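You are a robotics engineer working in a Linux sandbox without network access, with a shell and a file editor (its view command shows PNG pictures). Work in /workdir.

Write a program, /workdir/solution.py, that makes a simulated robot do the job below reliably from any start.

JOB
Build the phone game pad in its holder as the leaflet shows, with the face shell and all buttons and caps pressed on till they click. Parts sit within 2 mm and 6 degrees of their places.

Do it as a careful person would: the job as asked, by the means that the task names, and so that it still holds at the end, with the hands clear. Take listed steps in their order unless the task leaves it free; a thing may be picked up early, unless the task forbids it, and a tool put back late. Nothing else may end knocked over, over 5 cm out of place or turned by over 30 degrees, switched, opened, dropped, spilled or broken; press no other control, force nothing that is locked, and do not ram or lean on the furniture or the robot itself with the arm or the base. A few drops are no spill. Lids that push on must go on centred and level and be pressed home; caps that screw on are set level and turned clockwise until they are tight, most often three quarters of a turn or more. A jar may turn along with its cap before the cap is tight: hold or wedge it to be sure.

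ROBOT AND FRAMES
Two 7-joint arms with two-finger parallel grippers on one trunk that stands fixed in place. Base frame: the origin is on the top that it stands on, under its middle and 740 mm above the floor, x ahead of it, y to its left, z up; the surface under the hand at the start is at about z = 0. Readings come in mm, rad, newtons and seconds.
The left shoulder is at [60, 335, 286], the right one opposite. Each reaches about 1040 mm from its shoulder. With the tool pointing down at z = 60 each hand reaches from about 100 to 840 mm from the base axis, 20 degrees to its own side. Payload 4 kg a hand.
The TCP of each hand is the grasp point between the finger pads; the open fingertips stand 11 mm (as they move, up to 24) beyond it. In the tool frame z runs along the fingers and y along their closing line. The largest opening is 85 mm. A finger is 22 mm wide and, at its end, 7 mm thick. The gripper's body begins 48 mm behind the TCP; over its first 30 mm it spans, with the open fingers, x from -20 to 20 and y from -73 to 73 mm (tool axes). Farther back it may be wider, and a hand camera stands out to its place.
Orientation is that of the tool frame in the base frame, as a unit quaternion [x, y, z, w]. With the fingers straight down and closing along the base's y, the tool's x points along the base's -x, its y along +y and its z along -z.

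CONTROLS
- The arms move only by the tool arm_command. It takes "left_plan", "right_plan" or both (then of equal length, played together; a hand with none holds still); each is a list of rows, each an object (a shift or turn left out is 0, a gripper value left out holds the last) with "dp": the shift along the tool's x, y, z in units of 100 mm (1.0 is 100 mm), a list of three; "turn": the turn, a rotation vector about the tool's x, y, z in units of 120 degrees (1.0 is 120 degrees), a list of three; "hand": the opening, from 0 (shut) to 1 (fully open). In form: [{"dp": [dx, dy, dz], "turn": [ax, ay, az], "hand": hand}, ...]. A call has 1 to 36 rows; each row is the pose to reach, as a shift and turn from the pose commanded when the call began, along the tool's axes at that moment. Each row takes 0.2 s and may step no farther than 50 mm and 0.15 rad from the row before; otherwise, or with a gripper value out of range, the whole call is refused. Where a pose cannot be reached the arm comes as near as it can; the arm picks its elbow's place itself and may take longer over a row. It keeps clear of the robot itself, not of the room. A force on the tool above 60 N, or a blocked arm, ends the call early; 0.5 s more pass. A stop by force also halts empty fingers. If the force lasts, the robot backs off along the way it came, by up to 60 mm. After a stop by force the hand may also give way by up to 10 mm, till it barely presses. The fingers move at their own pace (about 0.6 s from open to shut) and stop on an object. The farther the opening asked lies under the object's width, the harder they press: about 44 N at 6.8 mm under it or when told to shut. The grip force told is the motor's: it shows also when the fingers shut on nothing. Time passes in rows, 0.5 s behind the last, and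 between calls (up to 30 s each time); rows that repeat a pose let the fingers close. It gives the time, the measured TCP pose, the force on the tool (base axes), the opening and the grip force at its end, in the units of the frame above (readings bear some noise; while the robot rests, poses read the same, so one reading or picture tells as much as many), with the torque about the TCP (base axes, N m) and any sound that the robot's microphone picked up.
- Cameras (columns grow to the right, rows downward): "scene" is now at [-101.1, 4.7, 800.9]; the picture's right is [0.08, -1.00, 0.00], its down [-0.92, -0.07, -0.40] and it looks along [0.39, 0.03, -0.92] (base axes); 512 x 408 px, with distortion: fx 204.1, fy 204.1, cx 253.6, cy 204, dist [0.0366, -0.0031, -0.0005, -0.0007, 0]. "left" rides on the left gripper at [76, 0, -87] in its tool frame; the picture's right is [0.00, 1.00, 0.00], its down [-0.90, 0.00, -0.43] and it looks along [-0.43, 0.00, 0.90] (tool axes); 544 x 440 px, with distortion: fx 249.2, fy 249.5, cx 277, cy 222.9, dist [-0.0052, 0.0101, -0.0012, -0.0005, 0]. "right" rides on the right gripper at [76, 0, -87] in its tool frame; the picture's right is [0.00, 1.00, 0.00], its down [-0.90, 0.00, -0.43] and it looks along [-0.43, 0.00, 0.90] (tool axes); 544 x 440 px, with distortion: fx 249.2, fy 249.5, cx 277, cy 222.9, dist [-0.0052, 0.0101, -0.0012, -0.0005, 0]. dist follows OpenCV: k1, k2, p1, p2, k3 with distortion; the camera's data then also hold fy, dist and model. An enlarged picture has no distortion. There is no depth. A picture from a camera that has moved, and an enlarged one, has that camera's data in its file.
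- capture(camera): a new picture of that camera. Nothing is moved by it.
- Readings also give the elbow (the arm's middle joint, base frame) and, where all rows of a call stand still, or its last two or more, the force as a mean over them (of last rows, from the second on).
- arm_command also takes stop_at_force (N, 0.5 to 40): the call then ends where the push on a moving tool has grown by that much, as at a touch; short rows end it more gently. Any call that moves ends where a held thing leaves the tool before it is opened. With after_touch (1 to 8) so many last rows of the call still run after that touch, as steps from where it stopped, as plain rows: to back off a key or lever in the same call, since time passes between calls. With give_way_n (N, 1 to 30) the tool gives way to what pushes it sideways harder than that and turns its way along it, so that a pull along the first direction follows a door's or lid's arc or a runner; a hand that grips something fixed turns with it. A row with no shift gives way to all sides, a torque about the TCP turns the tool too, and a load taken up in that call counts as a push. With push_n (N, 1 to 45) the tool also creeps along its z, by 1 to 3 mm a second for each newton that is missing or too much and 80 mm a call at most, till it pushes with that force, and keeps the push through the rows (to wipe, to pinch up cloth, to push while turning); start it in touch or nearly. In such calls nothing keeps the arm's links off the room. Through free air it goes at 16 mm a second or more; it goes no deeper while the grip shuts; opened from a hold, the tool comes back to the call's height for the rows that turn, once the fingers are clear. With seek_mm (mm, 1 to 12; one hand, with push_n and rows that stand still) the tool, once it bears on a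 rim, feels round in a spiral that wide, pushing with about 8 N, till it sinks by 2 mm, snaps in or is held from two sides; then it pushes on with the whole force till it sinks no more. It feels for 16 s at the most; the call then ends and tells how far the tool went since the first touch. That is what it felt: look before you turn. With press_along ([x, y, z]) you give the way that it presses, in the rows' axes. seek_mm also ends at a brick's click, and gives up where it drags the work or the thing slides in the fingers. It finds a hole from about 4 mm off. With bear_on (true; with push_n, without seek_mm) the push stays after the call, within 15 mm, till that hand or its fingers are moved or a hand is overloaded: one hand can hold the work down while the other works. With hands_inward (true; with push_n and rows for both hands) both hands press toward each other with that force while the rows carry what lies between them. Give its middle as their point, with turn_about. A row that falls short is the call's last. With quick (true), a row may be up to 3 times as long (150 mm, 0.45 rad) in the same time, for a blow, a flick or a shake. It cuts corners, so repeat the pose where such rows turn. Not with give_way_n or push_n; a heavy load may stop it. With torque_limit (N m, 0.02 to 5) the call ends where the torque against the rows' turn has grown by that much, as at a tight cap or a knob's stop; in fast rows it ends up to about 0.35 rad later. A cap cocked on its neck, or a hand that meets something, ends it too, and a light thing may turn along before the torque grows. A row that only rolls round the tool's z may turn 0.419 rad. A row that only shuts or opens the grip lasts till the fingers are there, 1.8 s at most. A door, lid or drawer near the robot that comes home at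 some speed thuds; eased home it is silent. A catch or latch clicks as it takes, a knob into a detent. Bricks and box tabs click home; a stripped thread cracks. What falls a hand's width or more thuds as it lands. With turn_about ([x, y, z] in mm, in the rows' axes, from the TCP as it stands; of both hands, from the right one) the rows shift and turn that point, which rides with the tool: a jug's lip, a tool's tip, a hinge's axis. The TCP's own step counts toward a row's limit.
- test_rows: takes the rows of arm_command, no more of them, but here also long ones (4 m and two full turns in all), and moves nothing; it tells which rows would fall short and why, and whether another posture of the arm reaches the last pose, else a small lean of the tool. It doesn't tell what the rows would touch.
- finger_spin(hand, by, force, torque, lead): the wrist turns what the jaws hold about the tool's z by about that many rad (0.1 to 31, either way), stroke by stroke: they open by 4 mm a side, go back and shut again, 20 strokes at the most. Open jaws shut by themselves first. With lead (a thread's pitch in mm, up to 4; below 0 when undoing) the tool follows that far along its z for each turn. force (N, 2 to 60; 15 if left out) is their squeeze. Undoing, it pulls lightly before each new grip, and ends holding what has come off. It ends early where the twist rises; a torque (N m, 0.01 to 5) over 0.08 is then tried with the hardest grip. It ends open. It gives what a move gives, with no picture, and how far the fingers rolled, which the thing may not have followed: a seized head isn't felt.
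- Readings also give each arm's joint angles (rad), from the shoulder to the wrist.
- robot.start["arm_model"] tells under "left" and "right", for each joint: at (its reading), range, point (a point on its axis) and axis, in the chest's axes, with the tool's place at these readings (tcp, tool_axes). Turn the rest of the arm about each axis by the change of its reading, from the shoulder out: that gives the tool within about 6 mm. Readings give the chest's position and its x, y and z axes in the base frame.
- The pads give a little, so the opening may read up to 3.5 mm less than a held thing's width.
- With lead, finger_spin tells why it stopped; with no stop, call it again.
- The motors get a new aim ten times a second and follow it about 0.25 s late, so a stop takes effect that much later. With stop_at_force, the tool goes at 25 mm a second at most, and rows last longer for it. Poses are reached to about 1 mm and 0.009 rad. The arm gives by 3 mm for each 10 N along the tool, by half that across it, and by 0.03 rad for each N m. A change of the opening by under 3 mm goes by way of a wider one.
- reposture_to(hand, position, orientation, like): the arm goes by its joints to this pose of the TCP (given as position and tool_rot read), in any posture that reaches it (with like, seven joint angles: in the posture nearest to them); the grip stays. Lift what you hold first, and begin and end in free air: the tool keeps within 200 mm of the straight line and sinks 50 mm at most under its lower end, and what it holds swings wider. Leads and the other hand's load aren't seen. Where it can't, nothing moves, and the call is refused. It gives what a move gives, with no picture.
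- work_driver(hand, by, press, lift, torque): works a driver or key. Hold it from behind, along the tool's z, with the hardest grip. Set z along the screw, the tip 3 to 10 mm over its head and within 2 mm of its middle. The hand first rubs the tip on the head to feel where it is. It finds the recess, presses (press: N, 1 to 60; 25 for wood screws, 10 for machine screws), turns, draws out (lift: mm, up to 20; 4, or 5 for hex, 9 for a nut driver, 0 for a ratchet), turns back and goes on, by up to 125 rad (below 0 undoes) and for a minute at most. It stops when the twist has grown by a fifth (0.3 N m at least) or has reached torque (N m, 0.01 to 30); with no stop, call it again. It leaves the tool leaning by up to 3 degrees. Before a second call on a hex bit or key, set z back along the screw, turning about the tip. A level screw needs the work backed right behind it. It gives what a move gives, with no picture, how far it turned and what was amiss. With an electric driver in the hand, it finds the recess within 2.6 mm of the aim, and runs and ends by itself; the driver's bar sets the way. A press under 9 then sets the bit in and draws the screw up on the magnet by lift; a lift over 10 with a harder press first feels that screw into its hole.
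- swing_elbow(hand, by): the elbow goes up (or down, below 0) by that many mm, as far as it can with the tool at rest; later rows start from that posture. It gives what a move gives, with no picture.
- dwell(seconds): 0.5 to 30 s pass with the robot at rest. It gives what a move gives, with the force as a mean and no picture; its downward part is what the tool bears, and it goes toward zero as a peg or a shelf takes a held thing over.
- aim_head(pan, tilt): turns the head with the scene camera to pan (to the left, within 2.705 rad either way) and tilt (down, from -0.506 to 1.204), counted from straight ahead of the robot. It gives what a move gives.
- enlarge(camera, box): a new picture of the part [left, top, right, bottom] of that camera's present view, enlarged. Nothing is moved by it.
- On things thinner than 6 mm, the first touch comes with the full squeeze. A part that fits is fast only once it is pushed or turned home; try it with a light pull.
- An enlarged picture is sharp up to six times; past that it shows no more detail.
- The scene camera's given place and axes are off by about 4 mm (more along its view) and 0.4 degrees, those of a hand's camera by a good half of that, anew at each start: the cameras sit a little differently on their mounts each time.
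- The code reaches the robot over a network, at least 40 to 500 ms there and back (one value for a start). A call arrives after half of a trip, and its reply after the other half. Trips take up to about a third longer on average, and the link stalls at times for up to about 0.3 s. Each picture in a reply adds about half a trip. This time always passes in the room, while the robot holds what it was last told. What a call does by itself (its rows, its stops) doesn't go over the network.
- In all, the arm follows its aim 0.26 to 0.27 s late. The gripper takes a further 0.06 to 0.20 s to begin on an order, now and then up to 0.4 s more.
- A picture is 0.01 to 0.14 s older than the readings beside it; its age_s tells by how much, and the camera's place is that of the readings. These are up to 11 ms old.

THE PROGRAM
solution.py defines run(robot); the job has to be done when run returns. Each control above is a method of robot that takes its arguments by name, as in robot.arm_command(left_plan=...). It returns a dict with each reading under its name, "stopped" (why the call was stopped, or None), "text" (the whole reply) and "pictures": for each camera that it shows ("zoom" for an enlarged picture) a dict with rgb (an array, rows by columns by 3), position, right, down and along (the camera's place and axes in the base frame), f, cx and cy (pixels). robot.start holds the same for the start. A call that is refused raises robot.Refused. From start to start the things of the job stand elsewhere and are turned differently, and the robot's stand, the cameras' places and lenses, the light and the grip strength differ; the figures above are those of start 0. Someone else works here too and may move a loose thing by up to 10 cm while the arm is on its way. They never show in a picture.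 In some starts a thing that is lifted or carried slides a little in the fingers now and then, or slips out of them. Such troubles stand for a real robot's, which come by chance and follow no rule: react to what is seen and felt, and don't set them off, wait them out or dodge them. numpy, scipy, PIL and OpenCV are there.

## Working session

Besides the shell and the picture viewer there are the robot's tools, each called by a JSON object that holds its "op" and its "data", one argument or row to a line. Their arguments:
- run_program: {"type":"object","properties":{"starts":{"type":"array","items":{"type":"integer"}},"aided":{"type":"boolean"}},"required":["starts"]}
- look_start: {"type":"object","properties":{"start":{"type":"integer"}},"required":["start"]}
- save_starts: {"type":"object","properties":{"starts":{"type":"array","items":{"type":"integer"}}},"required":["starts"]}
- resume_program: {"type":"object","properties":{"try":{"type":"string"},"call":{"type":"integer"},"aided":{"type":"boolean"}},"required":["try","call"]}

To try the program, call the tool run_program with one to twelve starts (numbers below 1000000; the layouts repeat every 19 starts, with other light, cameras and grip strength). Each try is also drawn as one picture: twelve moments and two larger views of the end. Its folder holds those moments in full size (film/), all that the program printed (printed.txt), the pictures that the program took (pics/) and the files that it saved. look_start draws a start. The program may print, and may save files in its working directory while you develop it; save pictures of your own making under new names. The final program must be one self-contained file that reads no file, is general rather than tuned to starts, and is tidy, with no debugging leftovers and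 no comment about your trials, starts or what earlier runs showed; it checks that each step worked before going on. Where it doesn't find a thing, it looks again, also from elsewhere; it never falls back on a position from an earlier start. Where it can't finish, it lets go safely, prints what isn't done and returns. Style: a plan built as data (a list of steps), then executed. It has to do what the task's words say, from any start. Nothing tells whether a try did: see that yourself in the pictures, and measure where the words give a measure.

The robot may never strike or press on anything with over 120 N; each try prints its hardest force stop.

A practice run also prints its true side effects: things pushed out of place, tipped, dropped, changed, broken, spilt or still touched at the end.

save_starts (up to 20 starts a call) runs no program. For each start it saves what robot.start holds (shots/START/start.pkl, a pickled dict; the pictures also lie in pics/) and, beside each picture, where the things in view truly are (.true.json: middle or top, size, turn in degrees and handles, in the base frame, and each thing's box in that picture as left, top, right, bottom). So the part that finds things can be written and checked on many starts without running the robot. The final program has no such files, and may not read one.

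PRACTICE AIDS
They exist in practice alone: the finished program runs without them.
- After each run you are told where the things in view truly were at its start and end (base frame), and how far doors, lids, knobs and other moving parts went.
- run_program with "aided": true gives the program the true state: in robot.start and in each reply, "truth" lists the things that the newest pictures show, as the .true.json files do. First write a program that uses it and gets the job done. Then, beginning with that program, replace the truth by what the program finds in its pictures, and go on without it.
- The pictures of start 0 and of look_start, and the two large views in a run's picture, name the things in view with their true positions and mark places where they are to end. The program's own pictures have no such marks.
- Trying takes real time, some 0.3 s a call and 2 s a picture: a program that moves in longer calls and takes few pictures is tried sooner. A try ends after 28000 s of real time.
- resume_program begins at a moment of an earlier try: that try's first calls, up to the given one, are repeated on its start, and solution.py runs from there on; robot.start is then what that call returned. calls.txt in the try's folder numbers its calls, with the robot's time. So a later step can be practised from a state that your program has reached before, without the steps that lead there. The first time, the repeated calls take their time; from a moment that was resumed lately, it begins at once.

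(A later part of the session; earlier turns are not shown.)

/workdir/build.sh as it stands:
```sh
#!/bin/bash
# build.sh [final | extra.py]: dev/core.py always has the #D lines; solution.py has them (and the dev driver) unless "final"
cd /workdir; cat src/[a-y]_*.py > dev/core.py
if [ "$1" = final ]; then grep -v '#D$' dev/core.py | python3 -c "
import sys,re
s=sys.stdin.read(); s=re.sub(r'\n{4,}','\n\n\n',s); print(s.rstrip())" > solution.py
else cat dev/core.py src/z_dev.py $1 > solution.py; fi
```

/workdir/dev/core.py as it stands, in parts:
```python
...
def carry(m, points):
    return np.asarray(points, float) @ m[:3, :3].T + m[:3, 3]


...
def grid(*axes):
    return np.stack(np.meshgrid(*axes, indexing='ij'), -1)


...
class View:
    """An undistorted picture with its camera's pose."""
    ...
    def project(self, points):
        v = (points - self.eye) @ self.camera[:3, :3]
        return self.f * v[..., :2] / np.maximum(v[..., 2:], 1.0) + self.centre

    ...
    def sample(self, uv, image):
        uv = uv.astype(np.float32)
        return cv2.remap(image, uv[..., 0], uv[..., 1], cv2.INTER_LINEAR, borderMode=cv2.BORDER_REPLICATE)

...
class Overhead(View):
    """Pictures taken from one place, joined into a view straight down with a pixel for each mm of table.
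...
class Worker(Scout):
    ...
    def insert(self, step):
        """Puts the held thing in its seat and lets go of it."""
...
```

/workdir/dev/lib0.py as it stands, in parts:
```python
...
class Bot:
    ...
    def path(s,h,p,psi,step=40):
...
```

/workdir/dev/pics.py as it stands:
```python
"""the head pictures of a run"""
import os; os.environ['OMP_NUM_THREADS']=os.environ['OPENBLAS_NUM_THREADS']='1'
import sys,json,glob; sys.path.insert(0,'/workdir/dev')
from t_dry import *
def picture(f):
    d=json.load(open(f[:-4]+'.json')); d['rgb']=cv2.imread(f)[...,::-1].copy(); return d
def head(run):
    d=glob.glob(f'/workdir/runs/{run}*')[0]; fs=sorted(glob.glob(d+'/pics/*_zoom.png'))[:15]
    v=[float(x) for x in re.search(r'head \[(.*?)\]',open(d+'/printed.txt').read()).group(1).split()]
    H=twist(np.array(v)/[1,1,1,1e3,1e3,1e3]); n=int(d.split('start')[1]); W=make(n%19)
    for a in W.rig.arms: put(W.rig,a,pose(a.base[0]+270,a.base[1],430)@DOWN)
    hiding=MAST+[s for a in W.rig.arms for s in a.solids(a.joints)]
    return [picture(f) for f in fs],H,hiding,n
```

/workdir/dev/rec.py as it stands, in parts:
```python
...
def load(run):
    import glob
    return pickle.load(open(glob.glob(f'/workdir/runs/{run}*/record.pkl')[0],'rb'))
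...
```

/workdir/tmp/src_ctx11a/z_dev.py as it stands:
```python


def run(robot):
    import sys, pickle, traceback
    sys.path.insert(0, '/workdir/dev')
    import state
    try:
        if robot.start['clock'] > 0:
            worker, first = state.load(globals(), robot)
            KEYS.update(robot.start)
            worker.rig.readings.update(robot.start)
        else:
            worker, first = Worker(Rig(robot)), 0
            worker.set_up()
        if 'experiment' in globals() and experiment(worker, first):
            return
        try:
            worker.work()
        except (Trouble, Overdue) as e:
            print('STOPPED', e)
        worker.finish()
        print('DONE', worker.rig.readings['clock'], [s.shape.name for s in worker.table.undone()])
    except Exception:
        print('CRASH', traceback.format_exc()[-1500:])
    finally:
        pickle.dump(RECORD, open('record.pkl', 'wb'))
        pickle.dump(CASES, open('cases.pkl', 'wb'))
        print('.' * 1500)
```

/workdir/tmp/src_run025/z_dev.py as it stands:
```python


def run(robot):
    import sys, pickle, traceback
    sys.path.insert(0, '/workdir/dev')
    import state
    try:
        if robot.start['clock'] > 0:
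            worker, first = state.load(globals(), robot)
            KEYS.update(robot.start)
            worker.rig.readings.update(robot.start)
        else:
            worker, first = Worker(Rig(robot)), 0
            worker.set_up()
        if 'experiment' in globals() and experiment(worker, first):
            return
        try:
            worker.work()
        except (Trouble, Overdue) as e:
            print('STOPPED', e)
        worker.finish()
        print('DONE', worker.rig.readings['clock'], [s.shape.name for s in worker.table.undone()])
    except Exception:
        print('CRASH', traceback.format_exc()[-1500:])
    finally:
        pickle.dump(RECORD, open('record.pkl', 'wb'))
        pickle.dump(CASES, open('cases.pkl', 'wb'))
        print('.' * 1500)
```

{"op": "run_program", "data": {
  "starts": [323,330,331,333,334,337,341,332,327,339,328,340]
}}

```text
start 323: the program ran to its end; ended at 1030 s after 678 calls; force stops 0; side effects: none; picture: runs/025_start323/film.png
truly, at the start (base frame, mm): lower shell middle [148.0, 112.0, 9.0], turned -144.0 degrees; pad battery middle [462.0, 546.0, 4.0], turned -172.0 degrees; circuit board middle [366.0, 258.0, 14.0], turned -119.0 degrees; rumble motor middle [541.0, 331.0, 5.0], turned -36.0 degrees; stick module middle [484.0, -21.0, 8.0], turned -55.0 degrees; contact rubber middle [340.0, 463.0, 14.0], turned -118.0 degrees; rumble motor middle [438.0, 478.0, 5.0], turned -131.0 degrees; stick module middle [469.0, 392.0, 8.0], turned -26.0 degrees; contact rubber middle [310.0, 406.0, 14.0], turned -118.0 degrees; face shell middle [265.0, -238.0, 8.0], turned 34.0 degrees; shoulder bar middle [399.0, 88.0, 6.0], turned 78.0 degrees; thumb cap middle [313.0, -384.0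, 7.0], turned -179.0 degrees; shoulder bar middle [390.0, -385.0, 6.0], turned -3.0 degrees; direction cross middle [448.0, -93.0, 7.0], turned -157.0 degrees; home button middle [412.0, -48.0, 6.0], turned 139.0 degrees; play button middle [273.0, -118.0, 6.0], turned 44.0 degrees
truly, at the end (base frame, mm): lower shell middle [302.0, 38.0, 21.0], turned -90.0 degrees; pad battery middle [302.0, 38.0, 18.0], turned -90.0 degrees; circuit board middle [302.0, 37.0, 28.0], turned -90.0 degrees; rumble motor middle [302.0, 82.0, 19.0], turned -90.0 degrees; stick module middle [290.0, 54.0, 35.0], turned 0.0 degrees; contact rubber middle [299.0, -9.0, 29.0], turned 77.0 degrees; rumble motor middle [302.0, -6.0, 19.0], turned -90.0 degrees; stick module middle [290.0, 21.0, 35.0], turned -90.0 degrees; contact rubber middle [301.0, 83.0, 29.0], turned 106.0 degrees; face shell middle [302.0, 38.0, 31.0], turned -90.0 degrees; shoulder bar middle [325.0, 72.0, 38.0], turned 90.0 degrees; thumb cap middle [290.0, 54.0, 43.0], turned -105.0 degrees; shoulder bar middle [325.0, 4.0, 38.0], turned 90.0 degrees; thumb cap middle [290.0, 21.0, 43.0], turned -117.0 degrees; direction cross middle [300.0, 84.0, 39.0], turned -90.0 degrees; home button middle [316.0, 38.0, 38.0], turned 90.0 degrees
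The game pad is built.

start 330: the program ran to its end; ended at 1257 s after 781 calls; force stops 0; side effects: none; picture: runs/025_start330/film.png
truly, at the start (base frame, mm): lower shell middle [303.0, 306.0, 9.0], turned 110.0 degrees; pad battery middle [474.0, -24.0, 4.0], turned -106.0 degrees; circuit board middle [452.0, 184.0, 14.0], turned -76.0 degrees; contact rubber middle [427.0, 457.0, 14.0], turned -91.0 degrees; rumble motor middle [363.0, 451.0, 5.0], turned -118.0 degrees; stick module middle [191.0, 173.0, 8.0], turned 129.0 degrees; contact rubber middle [426.0, 393.0, 14.0], turned -91.0 degrees; face shell middle [393.0, -254.0, 8.0], turned 80.0 degrees; shoulder bar middle [318.0, -134.0, 6.0], turned -147.0 degrees; thumb cap middle [216.0, -232.0, 7.0], turned 45.0 degrees; shoulder bar middle [162.0, 58.0, 6.0], turned -52.0 degrees; thumb cap middle [514.0, -130.0, 7.0], turned 174.0 degrees; direction cross middle [414.0, -48.0, 7.0], turned 82.0 degrees; home button middle [213.0, -159.0, 6.0], turned -40.0 degrees; play button middle [243.0, -67.0, 6.0], turned -157.0 degrees; play button middle [573.0, -105.0, 6.0], turned 169.0 degrees
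truly, at the end (base frame, mm): lower shell middle [302.0, 88.0, 21.0], turned -90.0 degrees; circuit board middle [302.0, 88.0, 28.0], turned -90.0 degrees; contact rubber middle [300.0, 42.0, 29.0], turned -105.0 degrees; rumble motor middle [303.0, 131.0, 19.0], turned -90.0 degrees; stick module middle [290.0, 105.0, 35.0], turned 90.0 degrees; contact rubber middle [301.0, 134.0, 29.0], turned -77.0 degrees; face shell middle [302.0, 88.0, 31.0], turned -90.0 degrees; shoulder bar middle [325.0, 54.0, 38.0], turned -90.0 degrees; thumb cap middle [290.0, 72.0, 43.0], turned 75.0 degrees; thumb cap middle [290.0, 105.0, 43.0], turned -160.0 degrees; direction cross middle [300.0, 134.0, 39.0], turned 90.0 degrees; home button middle [316.0, 88.0, 38.0], turned -90.0 degrees; play button middle [289.0, 42.0, 38.0], turned -102.0 degrees; play button middle [301.0, 53.0, 38.0], turned 122.0 degrees; compact case middle [304.0, -723.0, 4.0], turned -92.0 degrees; rubber rest middle [427.0, 427.0, 6.0], turned -91.0 degrees
Recovering at the lower shell: the part slipped out of the fingers
Recovering at the lower shell: the fingers did not get the lower shell
The game pad is built.

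start 331: the program ran to its end; ended at 1032 s after 599 calls; force stops 0; side effects: none; picture: runs/025_start331/film.png
truly, at the start (base frame, mm): lower shell middle [126.0, 133.0, 9.0], turned 65.0 degrees; pad battery middle [258.0, 306.0, 4.0], turned -97.0 degrees; circuit board middle [405.0, 325.0, 14.0], turned -75.0 degrees; rumble motor middle [356.0, 162.0, 5.0], turned 67.0 degrees; stick module middle [247.0, 232.0, 8.0], turned -31.0 degrees; contact rubber middle [528.0, 451.0, 14.0], turned -96.0 degrees; rumble motor middle [329.0, 488.0, 5.0], turned -42.0 degrees; stick module middle [214.0, 403.0, 8.0], turned -172.0 degrees; contact rubber middle [521.0, 387.0, 14.0], turned -96.0 degrees; face shell middle [195.0, -102.0, 8.0], turned 141.0 degrees; shoulder bar middle [278.0, -272.0, 6.0], turned 173.0 degrees; thumb cap middle [401.0, -20.0, 7.0], turned -32.0 degrees; shoulder bar middle [144.0, -234.0, 6.0], turned 30.0 degrees; thumb cap middle [181.0, -213.0, 7.0], turned -11.0 degrees; direction cross middle [313.0, -66.0, 7.0], turned 19.0 degrees; home button middle [344.0, 8.0, 6.0], turned -154.0 degrees
truly, at the end (base frame, mm): lower shell middle [252.0, 88.0, 21.0], turned -90.0 degrees; pad battery middle [252.0, 88.0, 18.0], turned -90.0 degrees; circuit board middle [252.0, 87.0, 28.0], turned -90.0 degrees; rumble motor middle [253.0, 131.0, 19.0], turned -90.0 degrees; stick module middle [240.0, 104.0, 35.0], turned 0.0 degrees; contact rubber middle [249.0, 42.0, 29.0], turned -112.0 degrees; rumble motor middle [252.0, 44.0, 19.0], turned -90.0 degrees; stick module middle [240.0, 71.0, 35.0], turned 180.0 degrees; contact rubber middle [251.0, 133.0, 29.0], turned -82.0 degrees; face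 shell middle [252.0, 88.0, 31.0], turned -90.0 degrees; shoulder bar middle [275.0, 54.0, 38.0], turned -90.0 degrees; thumb cap middle [240.0, 104.0, 43.0], turned -3.0 degrees; thumb cap middle [240.0, 71.0, 43.0], turned 6.0 degrees; direction cross middle [250.0, 134.0, 39.0], turned 1.0 degrees; home button middle [266.0, 88.0, 38.0], turned -90.0 degrees; play button middle [250.0, 30.0, 38.0], turned -118.0 degrees
The game pad is built.

start 333: the program ran to its end; ended at 1071 s after 708 calls; force stops 0; side effects: none; picture: runs/025_start333/film.png
truly, at the start (base frame, mm): lower shell middle [595.0, 412.0, 9.0], turned 139.0 degrees; pad battery middle [224.0, 213.0, 4.0], turned -92.0 degrees; circuit board middle [418.0, 286.0, 14.0], turned -83.0 degrees; rumble motor middle [275.0, 184.0, 5.0], turned 173.0 degrees; stick module middle [442.0, 151.0, 8.0], turned -56.0 degrees; contact rubber middle [419.0, 465.0, 14.0], turned -90.0 degrees; rumble motor middle [219.0, 295.0, 5.0], turned -52.0 degrees; stick module middle [379.0, 519.0, 8.0], turned -115.0 degrees; contact rubber middle [418.0, 401.0, 14.0], turned -90.0 degrees; face shell middle [161.0, -122.0, 8.0], turned 148.0 degrees; shoulder bar middle [261.0, -213.0, 6.0], turned -89.0 degrees; thumb cap middle [455.0, -255.0, 7.0], turned 106.0 degrees; shoulder bar middle [471.0, -156.0, 6.0], turned 156.0 degrees; thumb cap middle [434.0, -166.0, 7.0], turned 3.0 degrees; direction cross middle [442.0, -405.0, 7.0], turned -120.0 degrees; home button middle [339.0, -110.0, 6.0], turned -101.0 degrees
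truly, at the end (base frame, mm): lower shell middle [302.0, 38.0, 21.0], turned -90.0 degrees; circuit board middle [303.0, 38.0, 28.0], turned -90.0 degrees; stick module middle [291.0, 54.0, 35.0], turned -90.0 degrees; contact rubber middle [300.0, -8.0, 29.0], turned 167.0 degrees; stick module middle [291.0, 21.0, 35.0], turned 180.0 degrees; contact rubber middle [301.0, 83.0, 29.0], turned -76.0 degrees; face shell middle [302.0, 38.0, 31.0], turned -90.0 degrees; thumb cap middle [291.0, 21.0, 43.0], turned 151.0 degrees; shoulder bar middle [325.0, 4.0, 38.0], turned -90.0 degrees; thumb cap middle [291.0, 54.0, 43.0], turned 34.0 degrees; direction cross middle [301.0, 84.0, 39.0], turned -90.0 degrees; home button middle [316.0, 38.0, 38.0], turned -90.0 degrees; play button middle [312.0, -8.0, 38.0], turned 84.0 degrees; play button middle [300.0, -20.0, 38.0], turned -109.0 degrees; play button middle [289.0, -8.0, 38.0], turned 109.0 degrees; play button middle [300.0, 4.0, 38.0], turned 26.0 degrees
Recovering at the contact rubber: the part slipped out of the fingers
The game pad is built.

start 334: the program ran to its end; ended at 1116 s after 729 calls; force stops 0; side effects: none; picture: runs/025_start334/film.png
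truly, at the start (base frame, mm): lower shell middle [418.0, 55.0, 9.0], turned 113.0 degrees; pad battery middle [229.0, 377.0, 4.0], turned 140.0 degrees; circuit board middle [433.0, 382.0, 14.0], turned -89.0 degrees; rumble motor middle [438.0, 264.0, 5.0], turned 128.0 degrees; stick module middle [343.0, 483.0, 8.0], turned 13.0 degrees; contact rubber middle [480.0, 565.0, 14.0], turned -57.0 degrees; rumble motor middle [360.0, 353.0, 5.0], turned 133.0 degrees; contact rubber middle [516.0, 512.0, 14.0], turned -57.0 degrees; face shell middle [131.0, -80.0, 8.0], turned 20.0 degrees; shoulder bar middle [382.0, -234.0, 6.0], turned 50.0 degrees; thumb cap middle [456.0, -121.0, 7.0], turned 29.0 degrees; shoulder bar middle [495.0, -112.0, 6.0], turned -60.0 degrees; thumb cap middle [274.0, -47.0, 7.0], turned 137.0 degrees; direction cross middle [487.0, -53.0, 7.0], turned -87.0 degrees; home button middle [242.0, 15.0, 6.0], turned -48.0 degrees; play button middle [321.0, -239.0, 6.0], turned 109.0 degrees
truly, at the end (base frame, mm): lower shell middle [302.0, 138.0, 21.0], turned -90.0 degrees; circuit board middle [303.0, 139.0, 28.0], turned -90.0 degrees; rumble motor middle [303.0, 183.0, 19.0], turned -90.0 degrees; stick module middle [291.0, 155.0, 35.0], turned 0.0 degrees; contact rubber middle [300.0, 93.0, 29.0], turned -101.0 degrees; rumble motor middle [302.0, 94.0, 19.0], turned -90.0 degrees; contact rubber middle [301.0, 184.0, 29.0], turned -72.0 degrees; face shell middle [302.0, 138.0, 31.0], turned -90.0 degrees; shoulder bar middle [325.0, 104.0, 38.0], turned 91.0 degrees; thumb cap middle [291.0, 122.0, 43.0], turned 30.0 degrees; thumb cap middle [291.0, 155.0, 43.0], turned 168.0 degrees; direction cross middle [300.0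, 184.0, 39.0], turned -90.0 degrees; home button middle [316.0, 138.0, 38.0], turned -90.0 degrees; play button middle [289.0, 92.0, 38.0], turned 112.0 degrees; play button middle [301.0, 104.0, 38.0], turned -113.0 degrees; compact case middle [305.0, -673.0, 4.0], turned -92.0 degrees
Recovering at the stick module: the fingers did not get the stick module
The game pad is built.

start 337: the program ran to its end; ended at 966 s after 621 calls; force stops 0; side effects: none; picture: runs/025_start337/film.png
truly, at the start (base frame, mm): lower shell middle [433.0, -86.0, 9.0], turned -70.0 degrees; pad battery middle [195.0, 281.0, 4.0], turned -20.0 degrees; circuit board middle [411.0, 114.0, 14.0], turned -65.0 degrees; rumble motor middle [447.0, 270.0, 5.0], turned 16.0 degrees; stick module middle [63.0, 106.0, 8.0], turned -94.0 degrees; contact rubber middle [326.0, 338.0, 14.0], turned -102.0 degrees; rumble motor middle [312.0, 201.0, 5.0], turned -34.0 degrees; stick module middle [499.0, 90.0, 8.0], turned 46.0 degrees; contact rubber middle [312.0, 275.0, 14.0], turned -102.0 degrees; face shell middle [214.0, -297.0, 8.0], turned 173.0 degrees; shoulder bar middle [402.0, -512.0, 6.0], turned 170.0 degrees; thumb cap middle [323.0, -429.0, 7.0], turned -82.0 degrees; shoulder bar middle [326.0, -244.0, 6.0], turned -14.0 degrees; direction cross middle [420.0, -422.0, 7.0], turned 47.0 degrees; home button middle [334.0, -562.0, 6.0], turned 71.0 degrees; play button middle [490.0, -233.0, 6.0], turned 156.0 degrees
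truly, at the end (base frame, mm): lower shell middle [302.0, -62.0, 21.0], turned -90.0 degrees; pad battery middle [302.0, -62.0, 18.0], turned -90.0 degrees; circuit board middle [303.0, -63.0, 28.0], turned -90.0 degrees; rumble motor middle [302.0, -106.0, 19.0], turned -90.0 degrees; contact rubber middle [301.0, -109.0, 29.0], turned -103.0 degrees; rumble motor middle [302.0, -19.0, 19.0], turned -89.0 degrees; stick module middle [291.0, -46.0, 35.0], turned 0.0 degrees; contact rubber middle [301.0, -17.0, 29.0], turned -72.0 degrees; face shell middle [302.0, -62.0, 31.0], turned -90.0 degrees; shoulder bar middle [325.0, -96.0, 38.0], turned -89.0 degrees; thumb cap middle [291.0, -46.0, 43.0], turned -8.0 degrees; shoulder bar middle [325.0, -28.0, 38.0], turned 90.0 degrees; thumb cap middle [291.0, -80.0, 43.0], turned 109.0 degrees; direction cross middle [300.0, -17.0, 39.0], turned 91.0 degrees; home button middle [316.0, -62.0, 38.0], turned 90.0 degrees; play button middle [312.0, -108.0, 38.0], turned -175.0 degrees
The game pad is built.

start 341: the program ran to its end; ended at 1143 s after 680 calls; force stops 0; side effects: none; picture: runs/025_start341/film.png
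truly, at the start (base frame, mm): lower shell middle [519.0, 534.0, 9.0], turned -109.0 degrees; pad battery middle [241.0, 427.0, 4.0], turned -11.0 degrees; circuit board middle [374.0, 224.0, 14.0], turned -101.0 degrees; rumble motor middle [180.0, 64.0, 5.0], turned 55.0 degrees; stick module middle [389.0, -60.0, 8.0], turned -13.0 degrees; contact rubber middle [419.0, 443.0, 14.0], turned -116.0 degrees; rumble motor middle [251.0, 481.0, 5.0], turned 31.0 degrees; stick module middle [502.0, 333.0, 8.0], turned 94.0 degrees; contact rubber middle [391.0, 386.0, 14.0], turned -116.0 degrees; face shell middle [296.0, -165.0, 8.0], turned 101.0 degrees; shoulder bar middle [484.0, -365.0, 6.0], turned -12.0 degrees; thumb cap middle [406.0, -380.0, 7.0], turned -74.0 degrees; shoulder bar middle [429.0, -113.0, 6.0], turned -106.0 degrees; thumb cap middle [496.0, -120.0, 7.0], turned 55.0 degrees; direction cross middle [437.0, 76.0, 7.0], turned -12.0 degrees; home button middle [449.0, -231.0, 6.0], turned -85.0 degrees
truly, at the end (base frame, mm): lower shell middle [302.0, 38.0, 21.0], turned -90.0 degrees; circuit board middle [303.0, 39.0, 28.0], turned -90.0 degrees; stick module middle [290.0, 55.0, 35.0], turned 0.0 degrees; contact rubber middle [300.0, -7.0, 29.0], turned -179.0 degrees; stick module middle [290.0, 23.0, 35.0], turned 0.0 degrees; contact rubber middle [301.0, 84.0, 29.0], turned 108.0 degrees; face shell middle [302.0, 38.0, 31.0], turned -90.0 degrees; shoulder bar middle [325.0, 4.0, 38.0], turned 90.0 degrees; thumb cap middle [290.0, 23.0, 43.0], turned -13.0 degrees; shoulder bar middle [325.0, 72.0, 38.0], turned -90.0 degrees; thumb cap middle [290.0, 55.0, 43.0], turned 84.0 degrees; direction cross middle [300.0, 84.0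, 39.0], turned 0.0 degrees; home button middle [316.0, 38.0, 38.0], turned -90.0 degrees; play button middle [312.0, -8.0, 38.0], turned 140.0 degrees; play button middle [289.0, -8.0, 38.0], turned -8.0 degrees; play button middle [300.0, 4.0, 38.0], turned -13.0 degrees
Recovering at the contact rubber: the part slipped out of the fingers
The game pad is built.

start 332: the program ran to its end; ended at 1246 s after 744 calls; force stops 0; side effects: none; picture: runs/025_start332/film.png
truly, at the start (base frame, mm): lower shell middle [113.0, -177.0, 9.0], turned 39.0 degrees; pad battery middle [289.0, 8.0, 4.0], turned 101.0 degrees; circuit board middle [402.0, -50.0, 14.0], turned -80.0 degrees; rumble motor middle [509.0, 306.0, 5.0], turned 165.0 degrees; stick module middle [122.0, 84.0, 8.0], turned 36.0 degrees; contact rubber middle [530.0, 231.0, 14.0], turned -107.0 degrees; rumble motor middle [271.0, 59.0, 5.0], turned -4.0 degrees; stick module middle [432.0, 239.0, 8.0], turned -162.0 degrees; contact rubber middle [511.0, 170.0, 14.0], turned -107.0 degrees; face shell middle [338.0, -326.0, 8.0], turned 3.0 degrees; shoulder bar middle [224.0, -263.0, 6.0], turned -15.0 degrees; thumb cap middle [290.0, -567.0, 7.0], turned 66.0 degrees; shoulder bar middle [634.0, -435.0, 6.0], turned -66.0 degrees; thumb cap middle [547.0, -416.0, 7.0], turned -57.0 degrees; direction cross middle [303.0, -401.0, 7.0], turned 62.0 degrees; play button middle [402.0, -166.0, 6.0], turned 11.0 degrees
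truly, at the end (base frame, mm): lower shell middle [302.0, -161.0, 21.0], turned -90.0 degrees; circuit board middle [302.0, -161.0, 28.0], turned -90.0 degrees; rumble motor middle [302.0, -205.0, 19.0], turned -90.0 degrees; stick module middle [290.0, -144.0, 35.0], turned 90.0 degrees; contact rubber middle [300.0, -207.0, 29.0], turned -108.0 degrees; stick module middle [290.0, -177.0, 35.0], turned 180.0 degrees; contact rubber middle [301.0, -115.0, 29.0], turned -73.0 degrees; face shell middle [302.0, -161.0, 31.0], turned -90.0 degrees; shoulder bar middle [325.0, -127.0, 38.0], turned -90.0 degrees; thumb cap middle [290.0, -177.0, 43.0], turned 142.0 degrees; shoulder bar middle [324.0, -195.0, 38.0], turned -90.0 degrees; thumb cap middle [290.0, -144.0, 43.0], turned -57.0 degrees; direction cross middle [300.0, -115.0, 39.0], turned 89.0 degrees; home button middle [316.0, -161.0, 38.0], turned -91.0 degrees; play button middle [312.0, -207.0, 38.0], turned -35.0 degrees; play button middle [300.0, -219.0, 38.0], turned -4.0 degrees
Recovering at the lower shell: the lower shell has slid in the fingers
Recovering at the circuit board: the part slipped out of the fingers
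Recovering at the thumb cap: the thumb cap has slid in the fingers
The game pad is built.

start 327: the program ran to its end; ended at 885 s after 609 calls; force stops 0; side effects: none; picture: runs/025_start327/film.png
truly, at the start (base frame, mm): lower shell middle [125.0, 160.0, 9.0], turned -142.0 degrees; pad battery middle [424.0, -206.0, 4.0], turned 157.0 degrees; circuit board middle [364.0, 57.0, 14.0], turned -58.0 degrees; rumble motor middle [363.0, 226.0, 5.0], turned -78.0 degrees; stick module middle [483.0, 78.0, 8.0], turned 129.0 degrees; contact rubber middle [509.0, 230.0, 14.0], turned -61.0 degrees; rumble motor middle [470.0, 305.0, 5.0], turned 152.0 degrees; stick module middle [411.0, -44.0, 8.0], turned 85.0 degrees; contact rubber middle [540.0, 174.0, 14.0], turned -61.0 degrees; face shell middle [264.0, -333.0, 8.0], turned 180.0 degrees; shoulder bar middle [453.0, -363.0, 6.0], turned 130.0 degrees; thumb cap middle [476.0, -433.0, 7.0], turned -102.0 degrees; direction cross middle [379.0, -156.0, 7.0], turned 179.0 degrees; home button middle [459.0, -100.0, 6.0], turned -119.0 degrees; play button middle [319.0, -561.0, 6.0], turned -89.0 degrees; play button middle [535.0, -554.0, 6.0], turned -15.0 degrees
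truly, at the end (base frame, mm): lower shell middle [303.0, -162.0, 21.0], turned -90.0 degrees; pad battery middle [303.0, -162.0, 18.0], turned -90.0 degrees; circuit board middle [303.0, -162.0, 28.0], turned -90.0 degrees; rumble motor middle [303.0, -118.0, 19.0], turned -90.0 degrees; stick module middle [291.0, -178.0, 35.0], turned 90.0 degrees; contact rubber middle [300.0, -207.0, 29.0], turned -107.0 degrees; rumble motor middle [303.0, -206.0, 19.0], turned -90.0 degrees; stick module middle [291.0, -145.0, 35.0], turned 89.0 degrees; contact rubber middle [301.0, -116.0, 29.0], turned -77.0 degrees; face shell middle [303.0, -162.0, 31.0], turned -90.0 degrees; shoulder bar middle [325.0, -196.0, 38.0], turned -90.0 degrees; thumb cap middle [291.0, -178.0, 43.0], turned 117.0 degrees; shoulder bar middle [325.0, -128.0, 38.0], turned 90.0 degrees; thumb cap middle [291.0, -145.0, 43.0], turned -44.0 degrees; direction cross middle [300.0, -116.0, 39.0], turned -180.0 degrees; home button middle [317.0, -162.0, 38.0], turned -90.0 degrees
The game pad is built.

start 339: the program ran to its end; ended at 1407 s after 838 calls; force stops 0; side effects: none; picture: runs/025_start339/film.png
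truly, at the start (base frame, mm): lower shell middle [395.0, 248.0, 9.0], turned 58.0 degrees; pad battery middle [299.0, 661.0, 4.0], turned 159.0 degrees; circuit board middle [374.0, 436.0, 14.0], turned -78.0 degrees; contact rubber middle [387.0, 633.0, 14.0], turned -85.0 degrees; rumble motor middle [572.0, 451.0, 5.0], turned 32.0 degrees; contact rubber middle [392.0, 570.0, 14.0], turned -85.0 degrees; face shell middle [26.0, 136.0, 8.0], turned 71.0 degrees; shoulder bar middle [520.0, -78.0, 6.0], turned 98.0 degrees; thumb cap middle [303.0, 5.0, 7.0], turned 5.0 degrees; thumb cap middle [251.0, -267.0, 7.0], turned -173.0 degrees; direction cross middle [232.0, -115.0, 7.0], turned 102.0 degrees; home button middle [334.0, 60.0, 6.0], turned -44.0 degrees; play button middle [320.0, -46.0, 6.0], turned -48.0 degrees; play button middle [233.0, 50.0, 6.0], turned 110.0 degrees; play button middle [437.0, -163.0, 6.0], turned 71.0 degrees; rubber rest middle [390.0, 604.0, 6.0], turned -85.0 degrees
truly, at the end (base frame, mm): lower shell middle [252.0, 188.0, 21.0], turned -90.0 degrees; pad battery middle [252.0, 188.0, 18.0], turned -90.0 degrees; circuit board middle [253.0, 188.0, 28.0], turned -90.0 degrees; stick module middle [241.0, 171.0, 35.0], turned -90.0 degrees; contact rubber middle [250.0, 142.0, 29.0], turned -100.0 degrees; rumble motor middle [252.0, 144.0, 19.0], turned -90.0 degrees; contact rubber middle [251.0, 234.0, 29.0], turned -71.0 degrees; face shell middle [252.0, 188.0, 31.0], turned -91.0 degrees; thumb cap middle [241.0, 205.0, 43.0], turned 19.0 degrees; shoulder bar middle [275.0, 154.0, 38.0], turned -90.0 degrees; thumb cap middle [241.0, 171.0, 43.0], turned -135.0 degrees; direction cross middle [251.0, 234.0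, 39.0], turned 90.0 degrees; home button middle [266.0, 188.0, 38.0], turned -91.0 degrees; play button middle [261.0, 142.0, 38.0], turned -32.0 degrees; play button middle [250.0, 131.0, 38.0], turned 108.0 degrees; play button middle [238.0, 143.0, 38.0], turned 118.0 degrees
Recovering at the thumb cap: the fingers did not get the thumb cap
The game pad is built.

start 328: the program ran to its end; ended at 919 s after 620 calls; force stops 0; side effects: none; picture: runs/025_start328/film.png
truly, at the start (base frame, mm): lower shell middle [171.0, 93.0, 9.0], turned 59.0 degrees; pad battery middle [202.0, 393.0, 4.0], turned -176.0 degrees; circuit board middle [444.0, 211.0, 14.0], turned -83.0 degrees; rumble motor middle [420.0, 547.0, 5.0], turned -1.0 degrees; stick module middle [399.0, -71.0, 8.0], turned -9.0 degrees; contact rubber middle [584.0, 361.0, 14.0], turned -115.0 degrees; rumble motor middle [410.0, 359.0, 5.0], turned 0.0 degrees; stick module middle [314.0, 248.0, 8.0], turned 48.0 degrees; contact rubber middle [557.0, 303.0, 14.0], turned -115.0 degrees; face shell middle [243.0, -130.0, 8.0], turned -3.0 degrees; thumb cap middle [459.0, -17.0, 7.0], turned 115.0 degrees; thumb cap middle [344.0, -119.0, 7.0], turned -15.0 degrees; direction cross middle [444.0, -275.0, 7.0], turned 108.0 degrees; home button middle [430.0, -189.0, 6.0], turned -86.0 degrees; play button middle [298.0, -258.0, 6.0], turned -137.0 degrees; play button middle [413.0, -320.0, 6.0], turned 86.0 degrees
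truly, at the end (base frame, mm): lower shell middle [302.0, 38.0, 21.0], turned -90.0 degrees; pad battery middle [303.0, 39.0, 18.0], turned -91.0 degrees; circuit board middle [302.0, 39.0, 28.0], turned -90.0 degrees; rumble motor middle [302.0, -6.0, 19.0], turned -90.0 degrees; stick module middle [290.0, 55.0, 35.0], turned 0.0 degrees; contact rubber middle [300.0, -7.0, 29.0], turned -100.0 degrees; rumble motor middle [303.0, 83.0, 19.0], turned -91.0 degrees; stick module middle [291.0, 23.0, 35.0], turned 0.0 degrees; contact rubber middle [301.0, 84.0, 29.0], turned -70.0 degrees; face shell middle [302.0, 38.0, 31.0], turned -91.0 degrees; shoulder bar middle [325.0, 4.0, 38.0], turned 89.0 degrees; thumb cap middle [291.0, 23.0, 43.0], turned 143.0 degrees; thumb cap middle [290.0, 55.0, 43.0], turned -1.0 degrees; home button middle [316.0, 38.0, 38.0], turned -91.0 degrees; play button middle [312.0, -8.0, 38.0], turned -109.0 degrees; play button middle [300.0, -19.0, 38.0], turned 143.0 degrees
The game pad is built.

start 340: the program ran to its end; ended at 1396 s after 778 calls; force stops 0; side effects: none; picture: runs/025_start340/film.png
truly, at the start (base frame, mm): lower shell middle [265.0, 206.0, 9.0], turned 118.0 degrees; pad battery middle [291.0, 475.0, 4.0], turned -122.0 degrees; circuit board middle [463.0, 171.0, 14.0], turned -85.0 degrees; rumble motor middle [372.0, 191.0, 5.0], turned 116.0 degrees; stick module middle [266.0, 370.0, 8.0], turned 140.0 degrees; contact rubber middle [410.0, 356.0, 14.0], turned -65.0 degrees; rumble motor middle [532.0, 350.0, 5.0], turned 45.0 degrees; stick module middle [175.0, 192.0, 8.0], turned 168.0 degrees; contact rubber middle [437.0, 298.0, 14.0], turned -65.0 degrees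; face shell middle [163.0, -149.0, 8.0], turned -3.0 degrees; shoulder bar middle [154.0, -324.0, 6.0], turned 78.0 degrees; thumb cap middle [401.0, 143.0, 7.0], turned -75.0 degrees; shoulder bar middle [394.0, -38.0, 6.0], turned -86.0 degrees; thumb cap middle [224.0, -224.0, 7.0], turned -171.0 degrees; direction cross middle [402.0, -94.0, 7.0], turned 63.0 degrees; home button middle [398.0, -414.0, 6.0], turned 107.0 degrees
truly, at the end (base frame, mm): lower shell middle [302.0, 38.0, 21.0], turned -90.0 degrees; circuit board middle [302.0, 38.0, 28.0], turned -90.0 degrees; rumble motor middle [303.0, 82.0, 19.0], turned -90.0 degrees; contact rubber middle [300.0, -8.0, 29.0], turned -111.0 degrees; rumble motor middle [302.0, -6.0, 19.0], turned -90.0 degrees; stick module middle [290.0, 55.0, 35.0], turned -180.0 degrees; contact rubber middle [301.0, 84.0, 29.0], turned -81.0 degrees; face shell middle [302.0, 38.0, 31.0], turned -90.0 degrees; shoulder bar middle [325.0, 4.0, 38.0], turned 90.0 degrees; thumb cap middle [290.0, 55.0, 43.0], turned -139.0 degrees; thumb cap middle [290.0, 21.0, 43.0], turned -153.0 degrees; direction cross middle [300.0, 84.0, 39.0], turned 90.0 degrees; home button middle [316.0, 38.0, 38.0], turned -90.0 degrees; play button middle [289.0, -8.0, 38.0], turned 133.0 degrees; play button middle [300.0, 4.0, 38.0], turned 6.0 degrees; rubber rest middle [423.0, 329.0, 6.0], turned -65.0 degrees
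Recovering at the rumble motor: the part slipped out of the fingers
Recovering at the thumb cap: the part slipped out of the fingers
The game pad is built.
```

```bash
cd /workdir; ls runs/025_start323 runs/025_start323/film | head -40; ls start0 start0/pics
```

```text
runs/025_start323:
calls.txt
film
film.png
pics
printed.txt
solution.py

runs/025_start323/film:
00_0s.png
01_38s.png
02_81s.png
03_114s.png
04_176s.png
05_250s.png
06_349s.png
07_477s.png
08_656s.png
09_767s.png
10_899s.png
11_1030s.png
start0:
pics

start0/pics:
000_left.json
000_left.png
000_right.json
000_right.png
000_scene.json
000_scene.png
```

View /workdir/runs/025_start340/film.png

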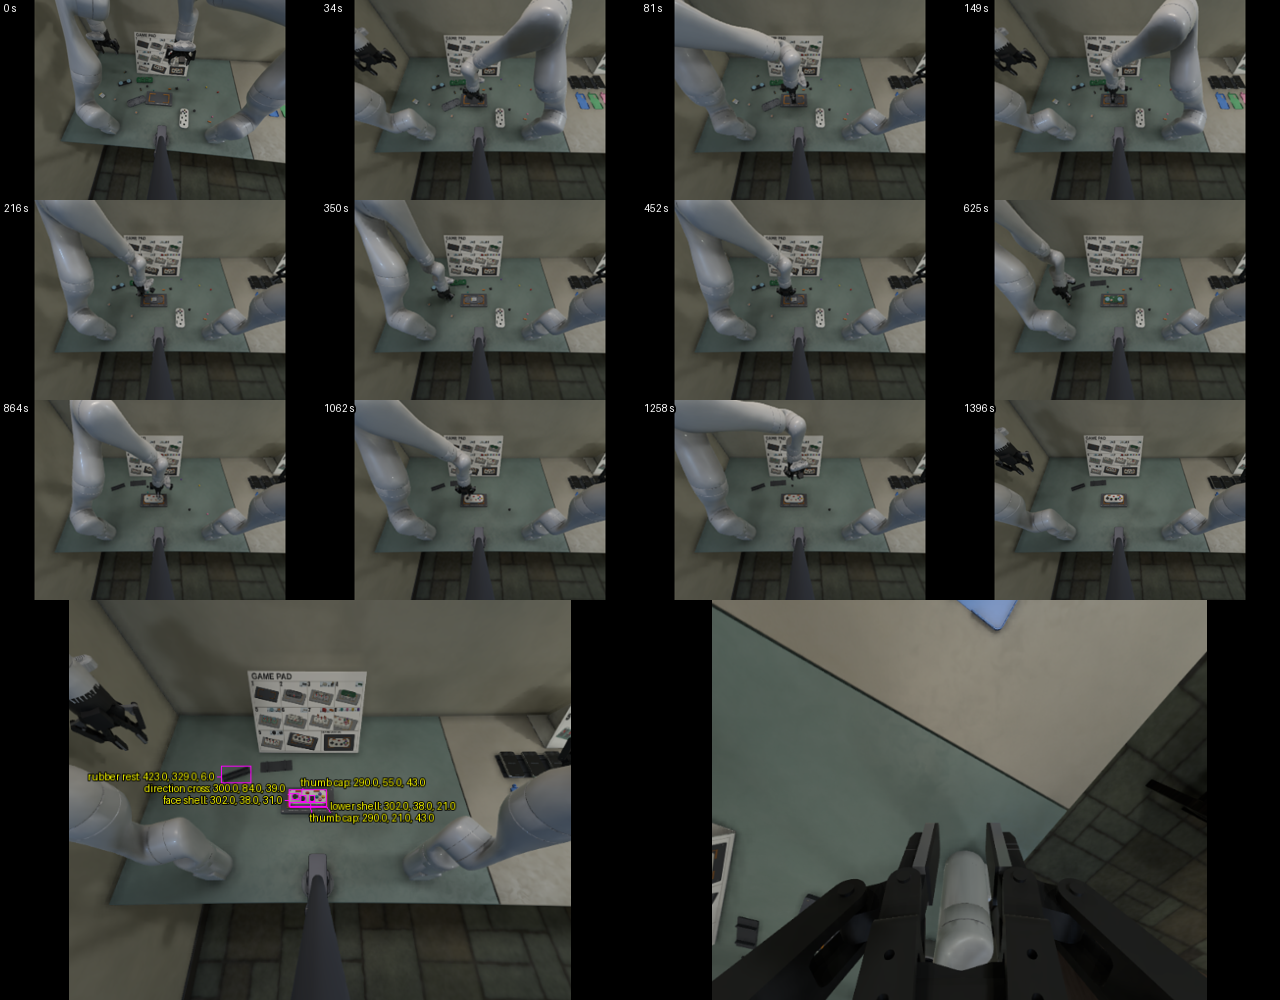

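```bash
cd /workdir && cat > tmp/h9.py <<'EOF'
import sys; sys.path.insert(0,'/workdir/dev')
from pics import *
run=sys.argv[1]
fs=sorted(glob.glob('runs/025_start323/pics/*_zoom.png'))[:15]
o=Overhead([View(picture(f)) for f in fs],[])
ims=[]
for f in fs[:5]:
    im=cv2.imread(f); ims.append(im)
cv2.imwrite('tmp/rec.png',cv2.convertScaleAbs(np.hstack([cv2.resize(i,(640,510)) for i in ims[1:4][::-1]]),alpha=1.3))
EOF
timeout 100 python3 tmp/h9.py 025; ls *.png tmp/*leaf* data/*leaf* 2>/dev/null | head
```

```text
(no output)
```

View /workdir/tmp/rec.png

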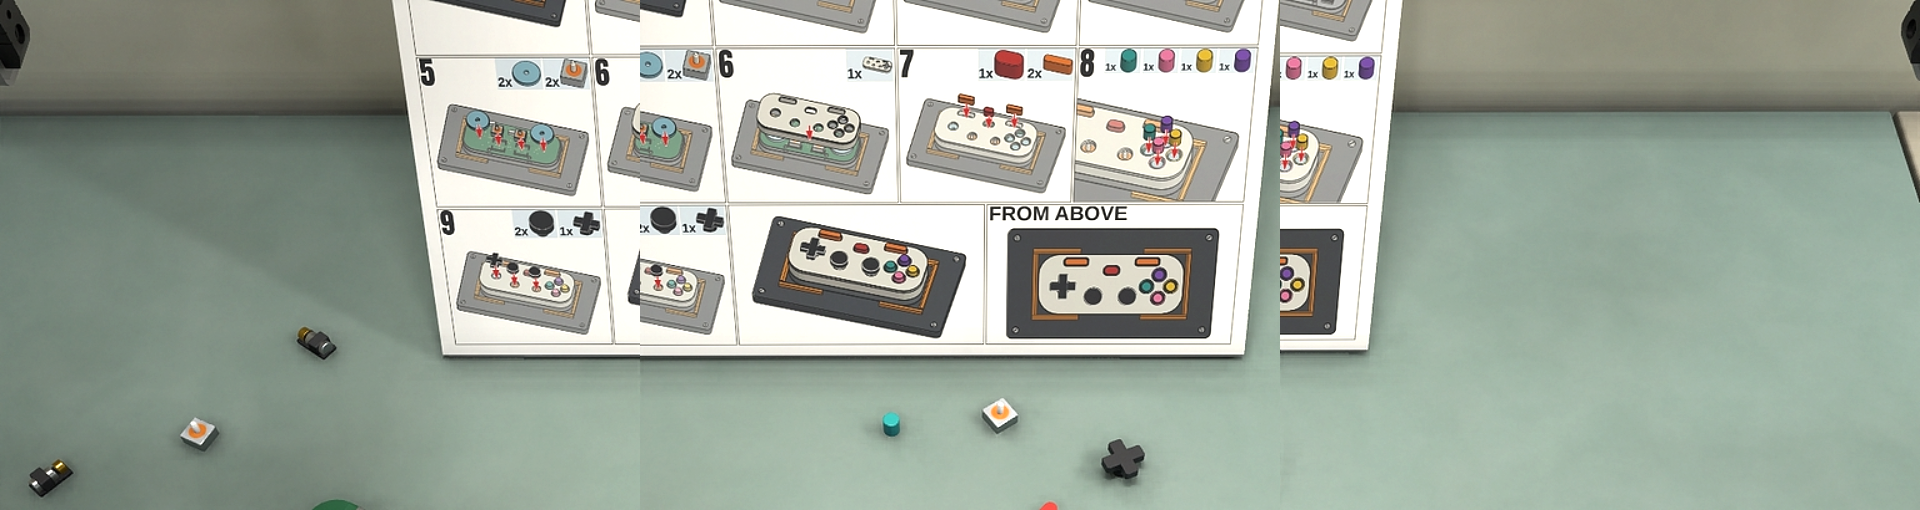

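```bash
cd /workdir && cat > dev/ends.py <<'EOF'
"""ends.py RUN: the last hand close-up of each try, seen from above"""
import sys; sys.path.insert(0,'/workdir/dev')
from pics import *
ims=[]
for d in sorted(glob.glob('runs/%s_*'%sys.argv[1])):
    fs=sorted(glob.glob(d+'/pics/*_zoom.png'),key=lambda f:int(os.path.basename(f).split('_')[0])); n=int(d.split('start')[1])
    H=pickle.load(open(f'data/world{n%19}.pkl','rb'))[2]; v=View(picture(fs[-1]))
    g=grid(np.arange(36,-36,-0.25),np.arange(-20,75,0.25)); p=carry(H,np.dstack([g[...,1],g[...,0],np.full(g.shape[:2],42)]))
    im=v.sample(v.project(p),v.rgb)[...,::-1].copy(); cv2.putText(im,'%d %s'%(n,os.path.basename(fs[-1])[:4]),(5,20),0,.6,(0,255,255),2); ims.append(im)
ims+=[ims[0]*0]*(-len(ims)%4)
cv2.imwrite('tmp/rec.png',np.vstack([np.hstack(ims[k:k+4]) for k in range(0,len(ims),4)]))
EOF
timeout 100 python3 dev/ends.py 025; ls runs/025_start323/pics | wc -l
```

```text
204
```

View /workdir/tmp/rec.png

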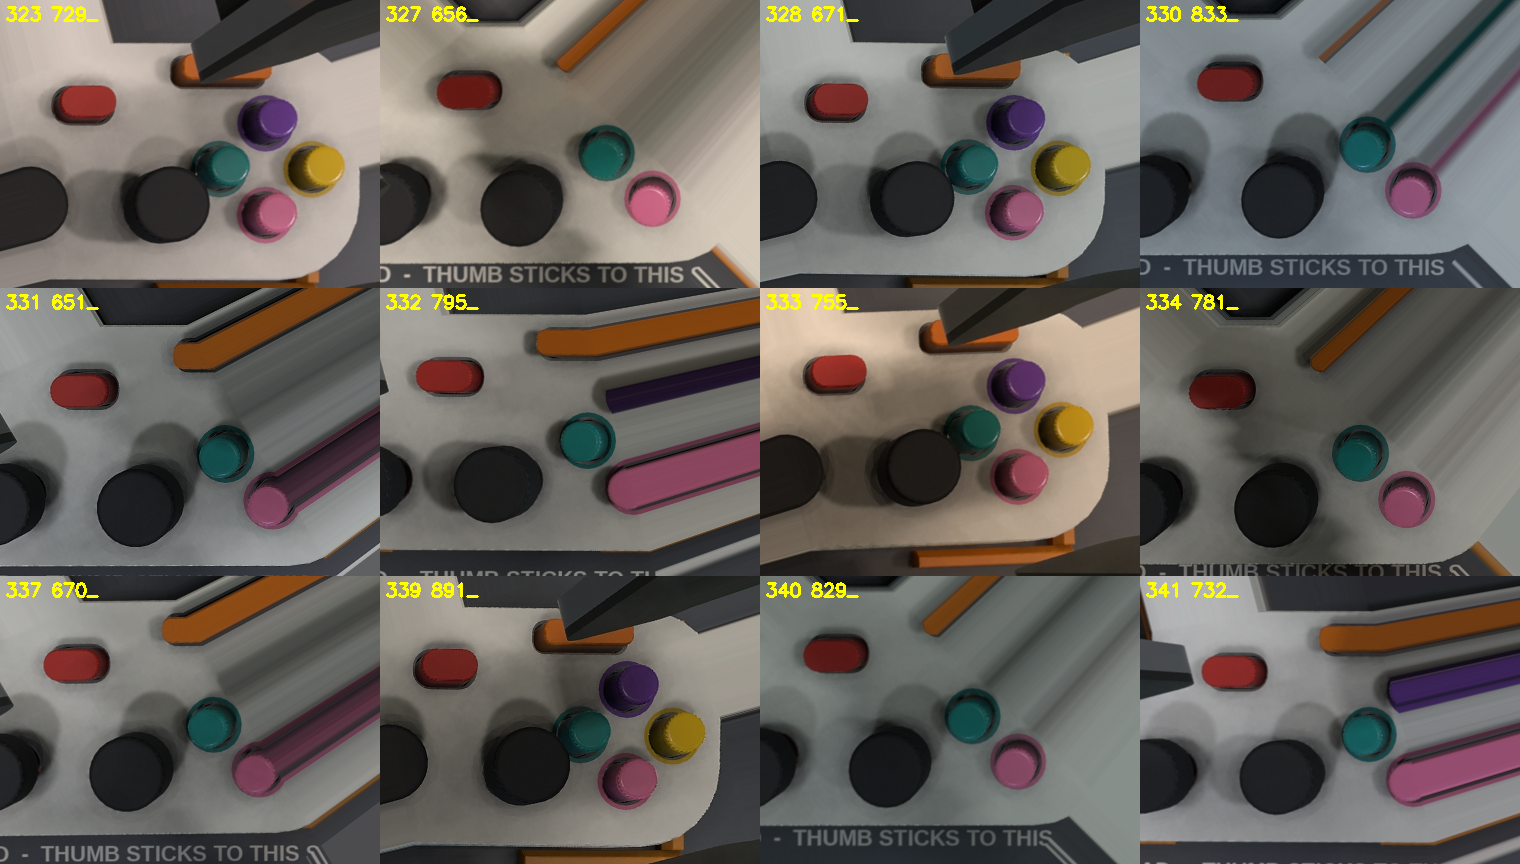

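```bash
cd /workdir && cat tmp/exp_slip.py; cat dev/state.py | head -40
```

```text
def experiment(w, first):
    """Lets go of some parts on purpose, so that the recovery can be tried."""
    import os
    n = int(os.getcwd().split('start')[-1])
    rng = np.random.default_rng(n)
    chosen = set(range(n % 4, 20, 4))
    pick, candidates = Worker.pick, Scout.candidates
    def dropping(self, thing, grip):
        pick(self, thing, grip)
        step = self.table.pending()[0]
        k = PLAN.index(step)
        if k not in chosen or thing.shape is not step.shape:
            return
        chosen.remove(k)
        grip = self.held[1]; arm = grip.arm
        phase = rng.choice(['lift', 'mid', 'seat'], p=[0.35, 0.35, 0.3])
        seat = drawn_back(arm.holder @ self.table.seat(step) @ grip.hold, CARRY)
        target = {'lift': arm.tool, 'mid': between(arm.tool, seat, rng.uniform(0.3, 0.8)), 'seat': pose(*rng.uniform(-15, 15, 2)) @ seat}[phase]
        a = rng.uniform(0, 6.28); amount = 0.1 if thing.shape.large else 0.4
        try:
            self.travel(arm, target @ twist([0, 0, 0, amount * np.cos(a), amount * np.sin(a), 0]))
        except Refusal:
            phase = 'lift*'
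        print('=== DROP', k, thing.shape.name, phase, self.rig.readings['clock'])
        arm.open_to(grip.width + 14)
        raise Slip('dropped on purpose')
    def with_truth(self, shape, point, reach):
        found = candidates(self, shape, point, reach)
        arm = max(self.rig.arms, key=lambda a: np.abs(a.joints - a.parked).max())
        name = 'play button' if shape in (TEAL, PURPLE, YELLOW, PINK) else shape.name
        truth = [t for t in self.rig.readings.get('truth', []) if name in t['name']]
        if found and truth:
            t = min(truth, key=lambda t: norm(np.array(t['centre']) - carry(found[0][0], shape.middle)))
            log('   truth', t['centre'], 'tilt', t.get('tilt'))
        return found
    Worker.pick, Scout.candidates = dropping, with_truth
import pickle,os,io
NS={}
def lookup(name): return NS[name]
def step(k): return NS['PLAN'][k]
class P(pickle.Pickler):
    def reducer_override(s,o):
        if isinstance(o,type) and NS.get(o.__name__) is o and o.__module__ not in ('collections','numpy','builtins') and not o.__module__.startswith('scipy'): return lookup,(o.__name__,)
        if type(o) is NS['Shape']: return lookup,([k for k,v in NS.items() if v is o][0],)
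        if type(o) is NS['Step']: return step,(NS['PLAN'].index(o),)
        if type(o).__name__=='Robot': return lookup,('ROBOT',)
        return NotImplemented
def key(r): return open('/workdir/dev/resume.txt').read().strip()
def save(ns,worker,extra):
    NS.update(ns)
    keep=worker.rig.readings; worker.rig.readings={k:v for k,v in keep.items() if k!='pictures'}
    with open('state%s.pkl'%extra,'wb') as f: P(f).dump((worker,extra))
    worker.rig.readings=keep
def load(ns,robot,path=None):
    NS.update(ns); NS['ROBOT']=robot
    return pickle.load(open(path or key(robot.start),'rb'))
```

```bash
cd /workdir && ./build.sh tmp/exp_slip.py && python3 -c "import solution"
```

```text
(no output)
```

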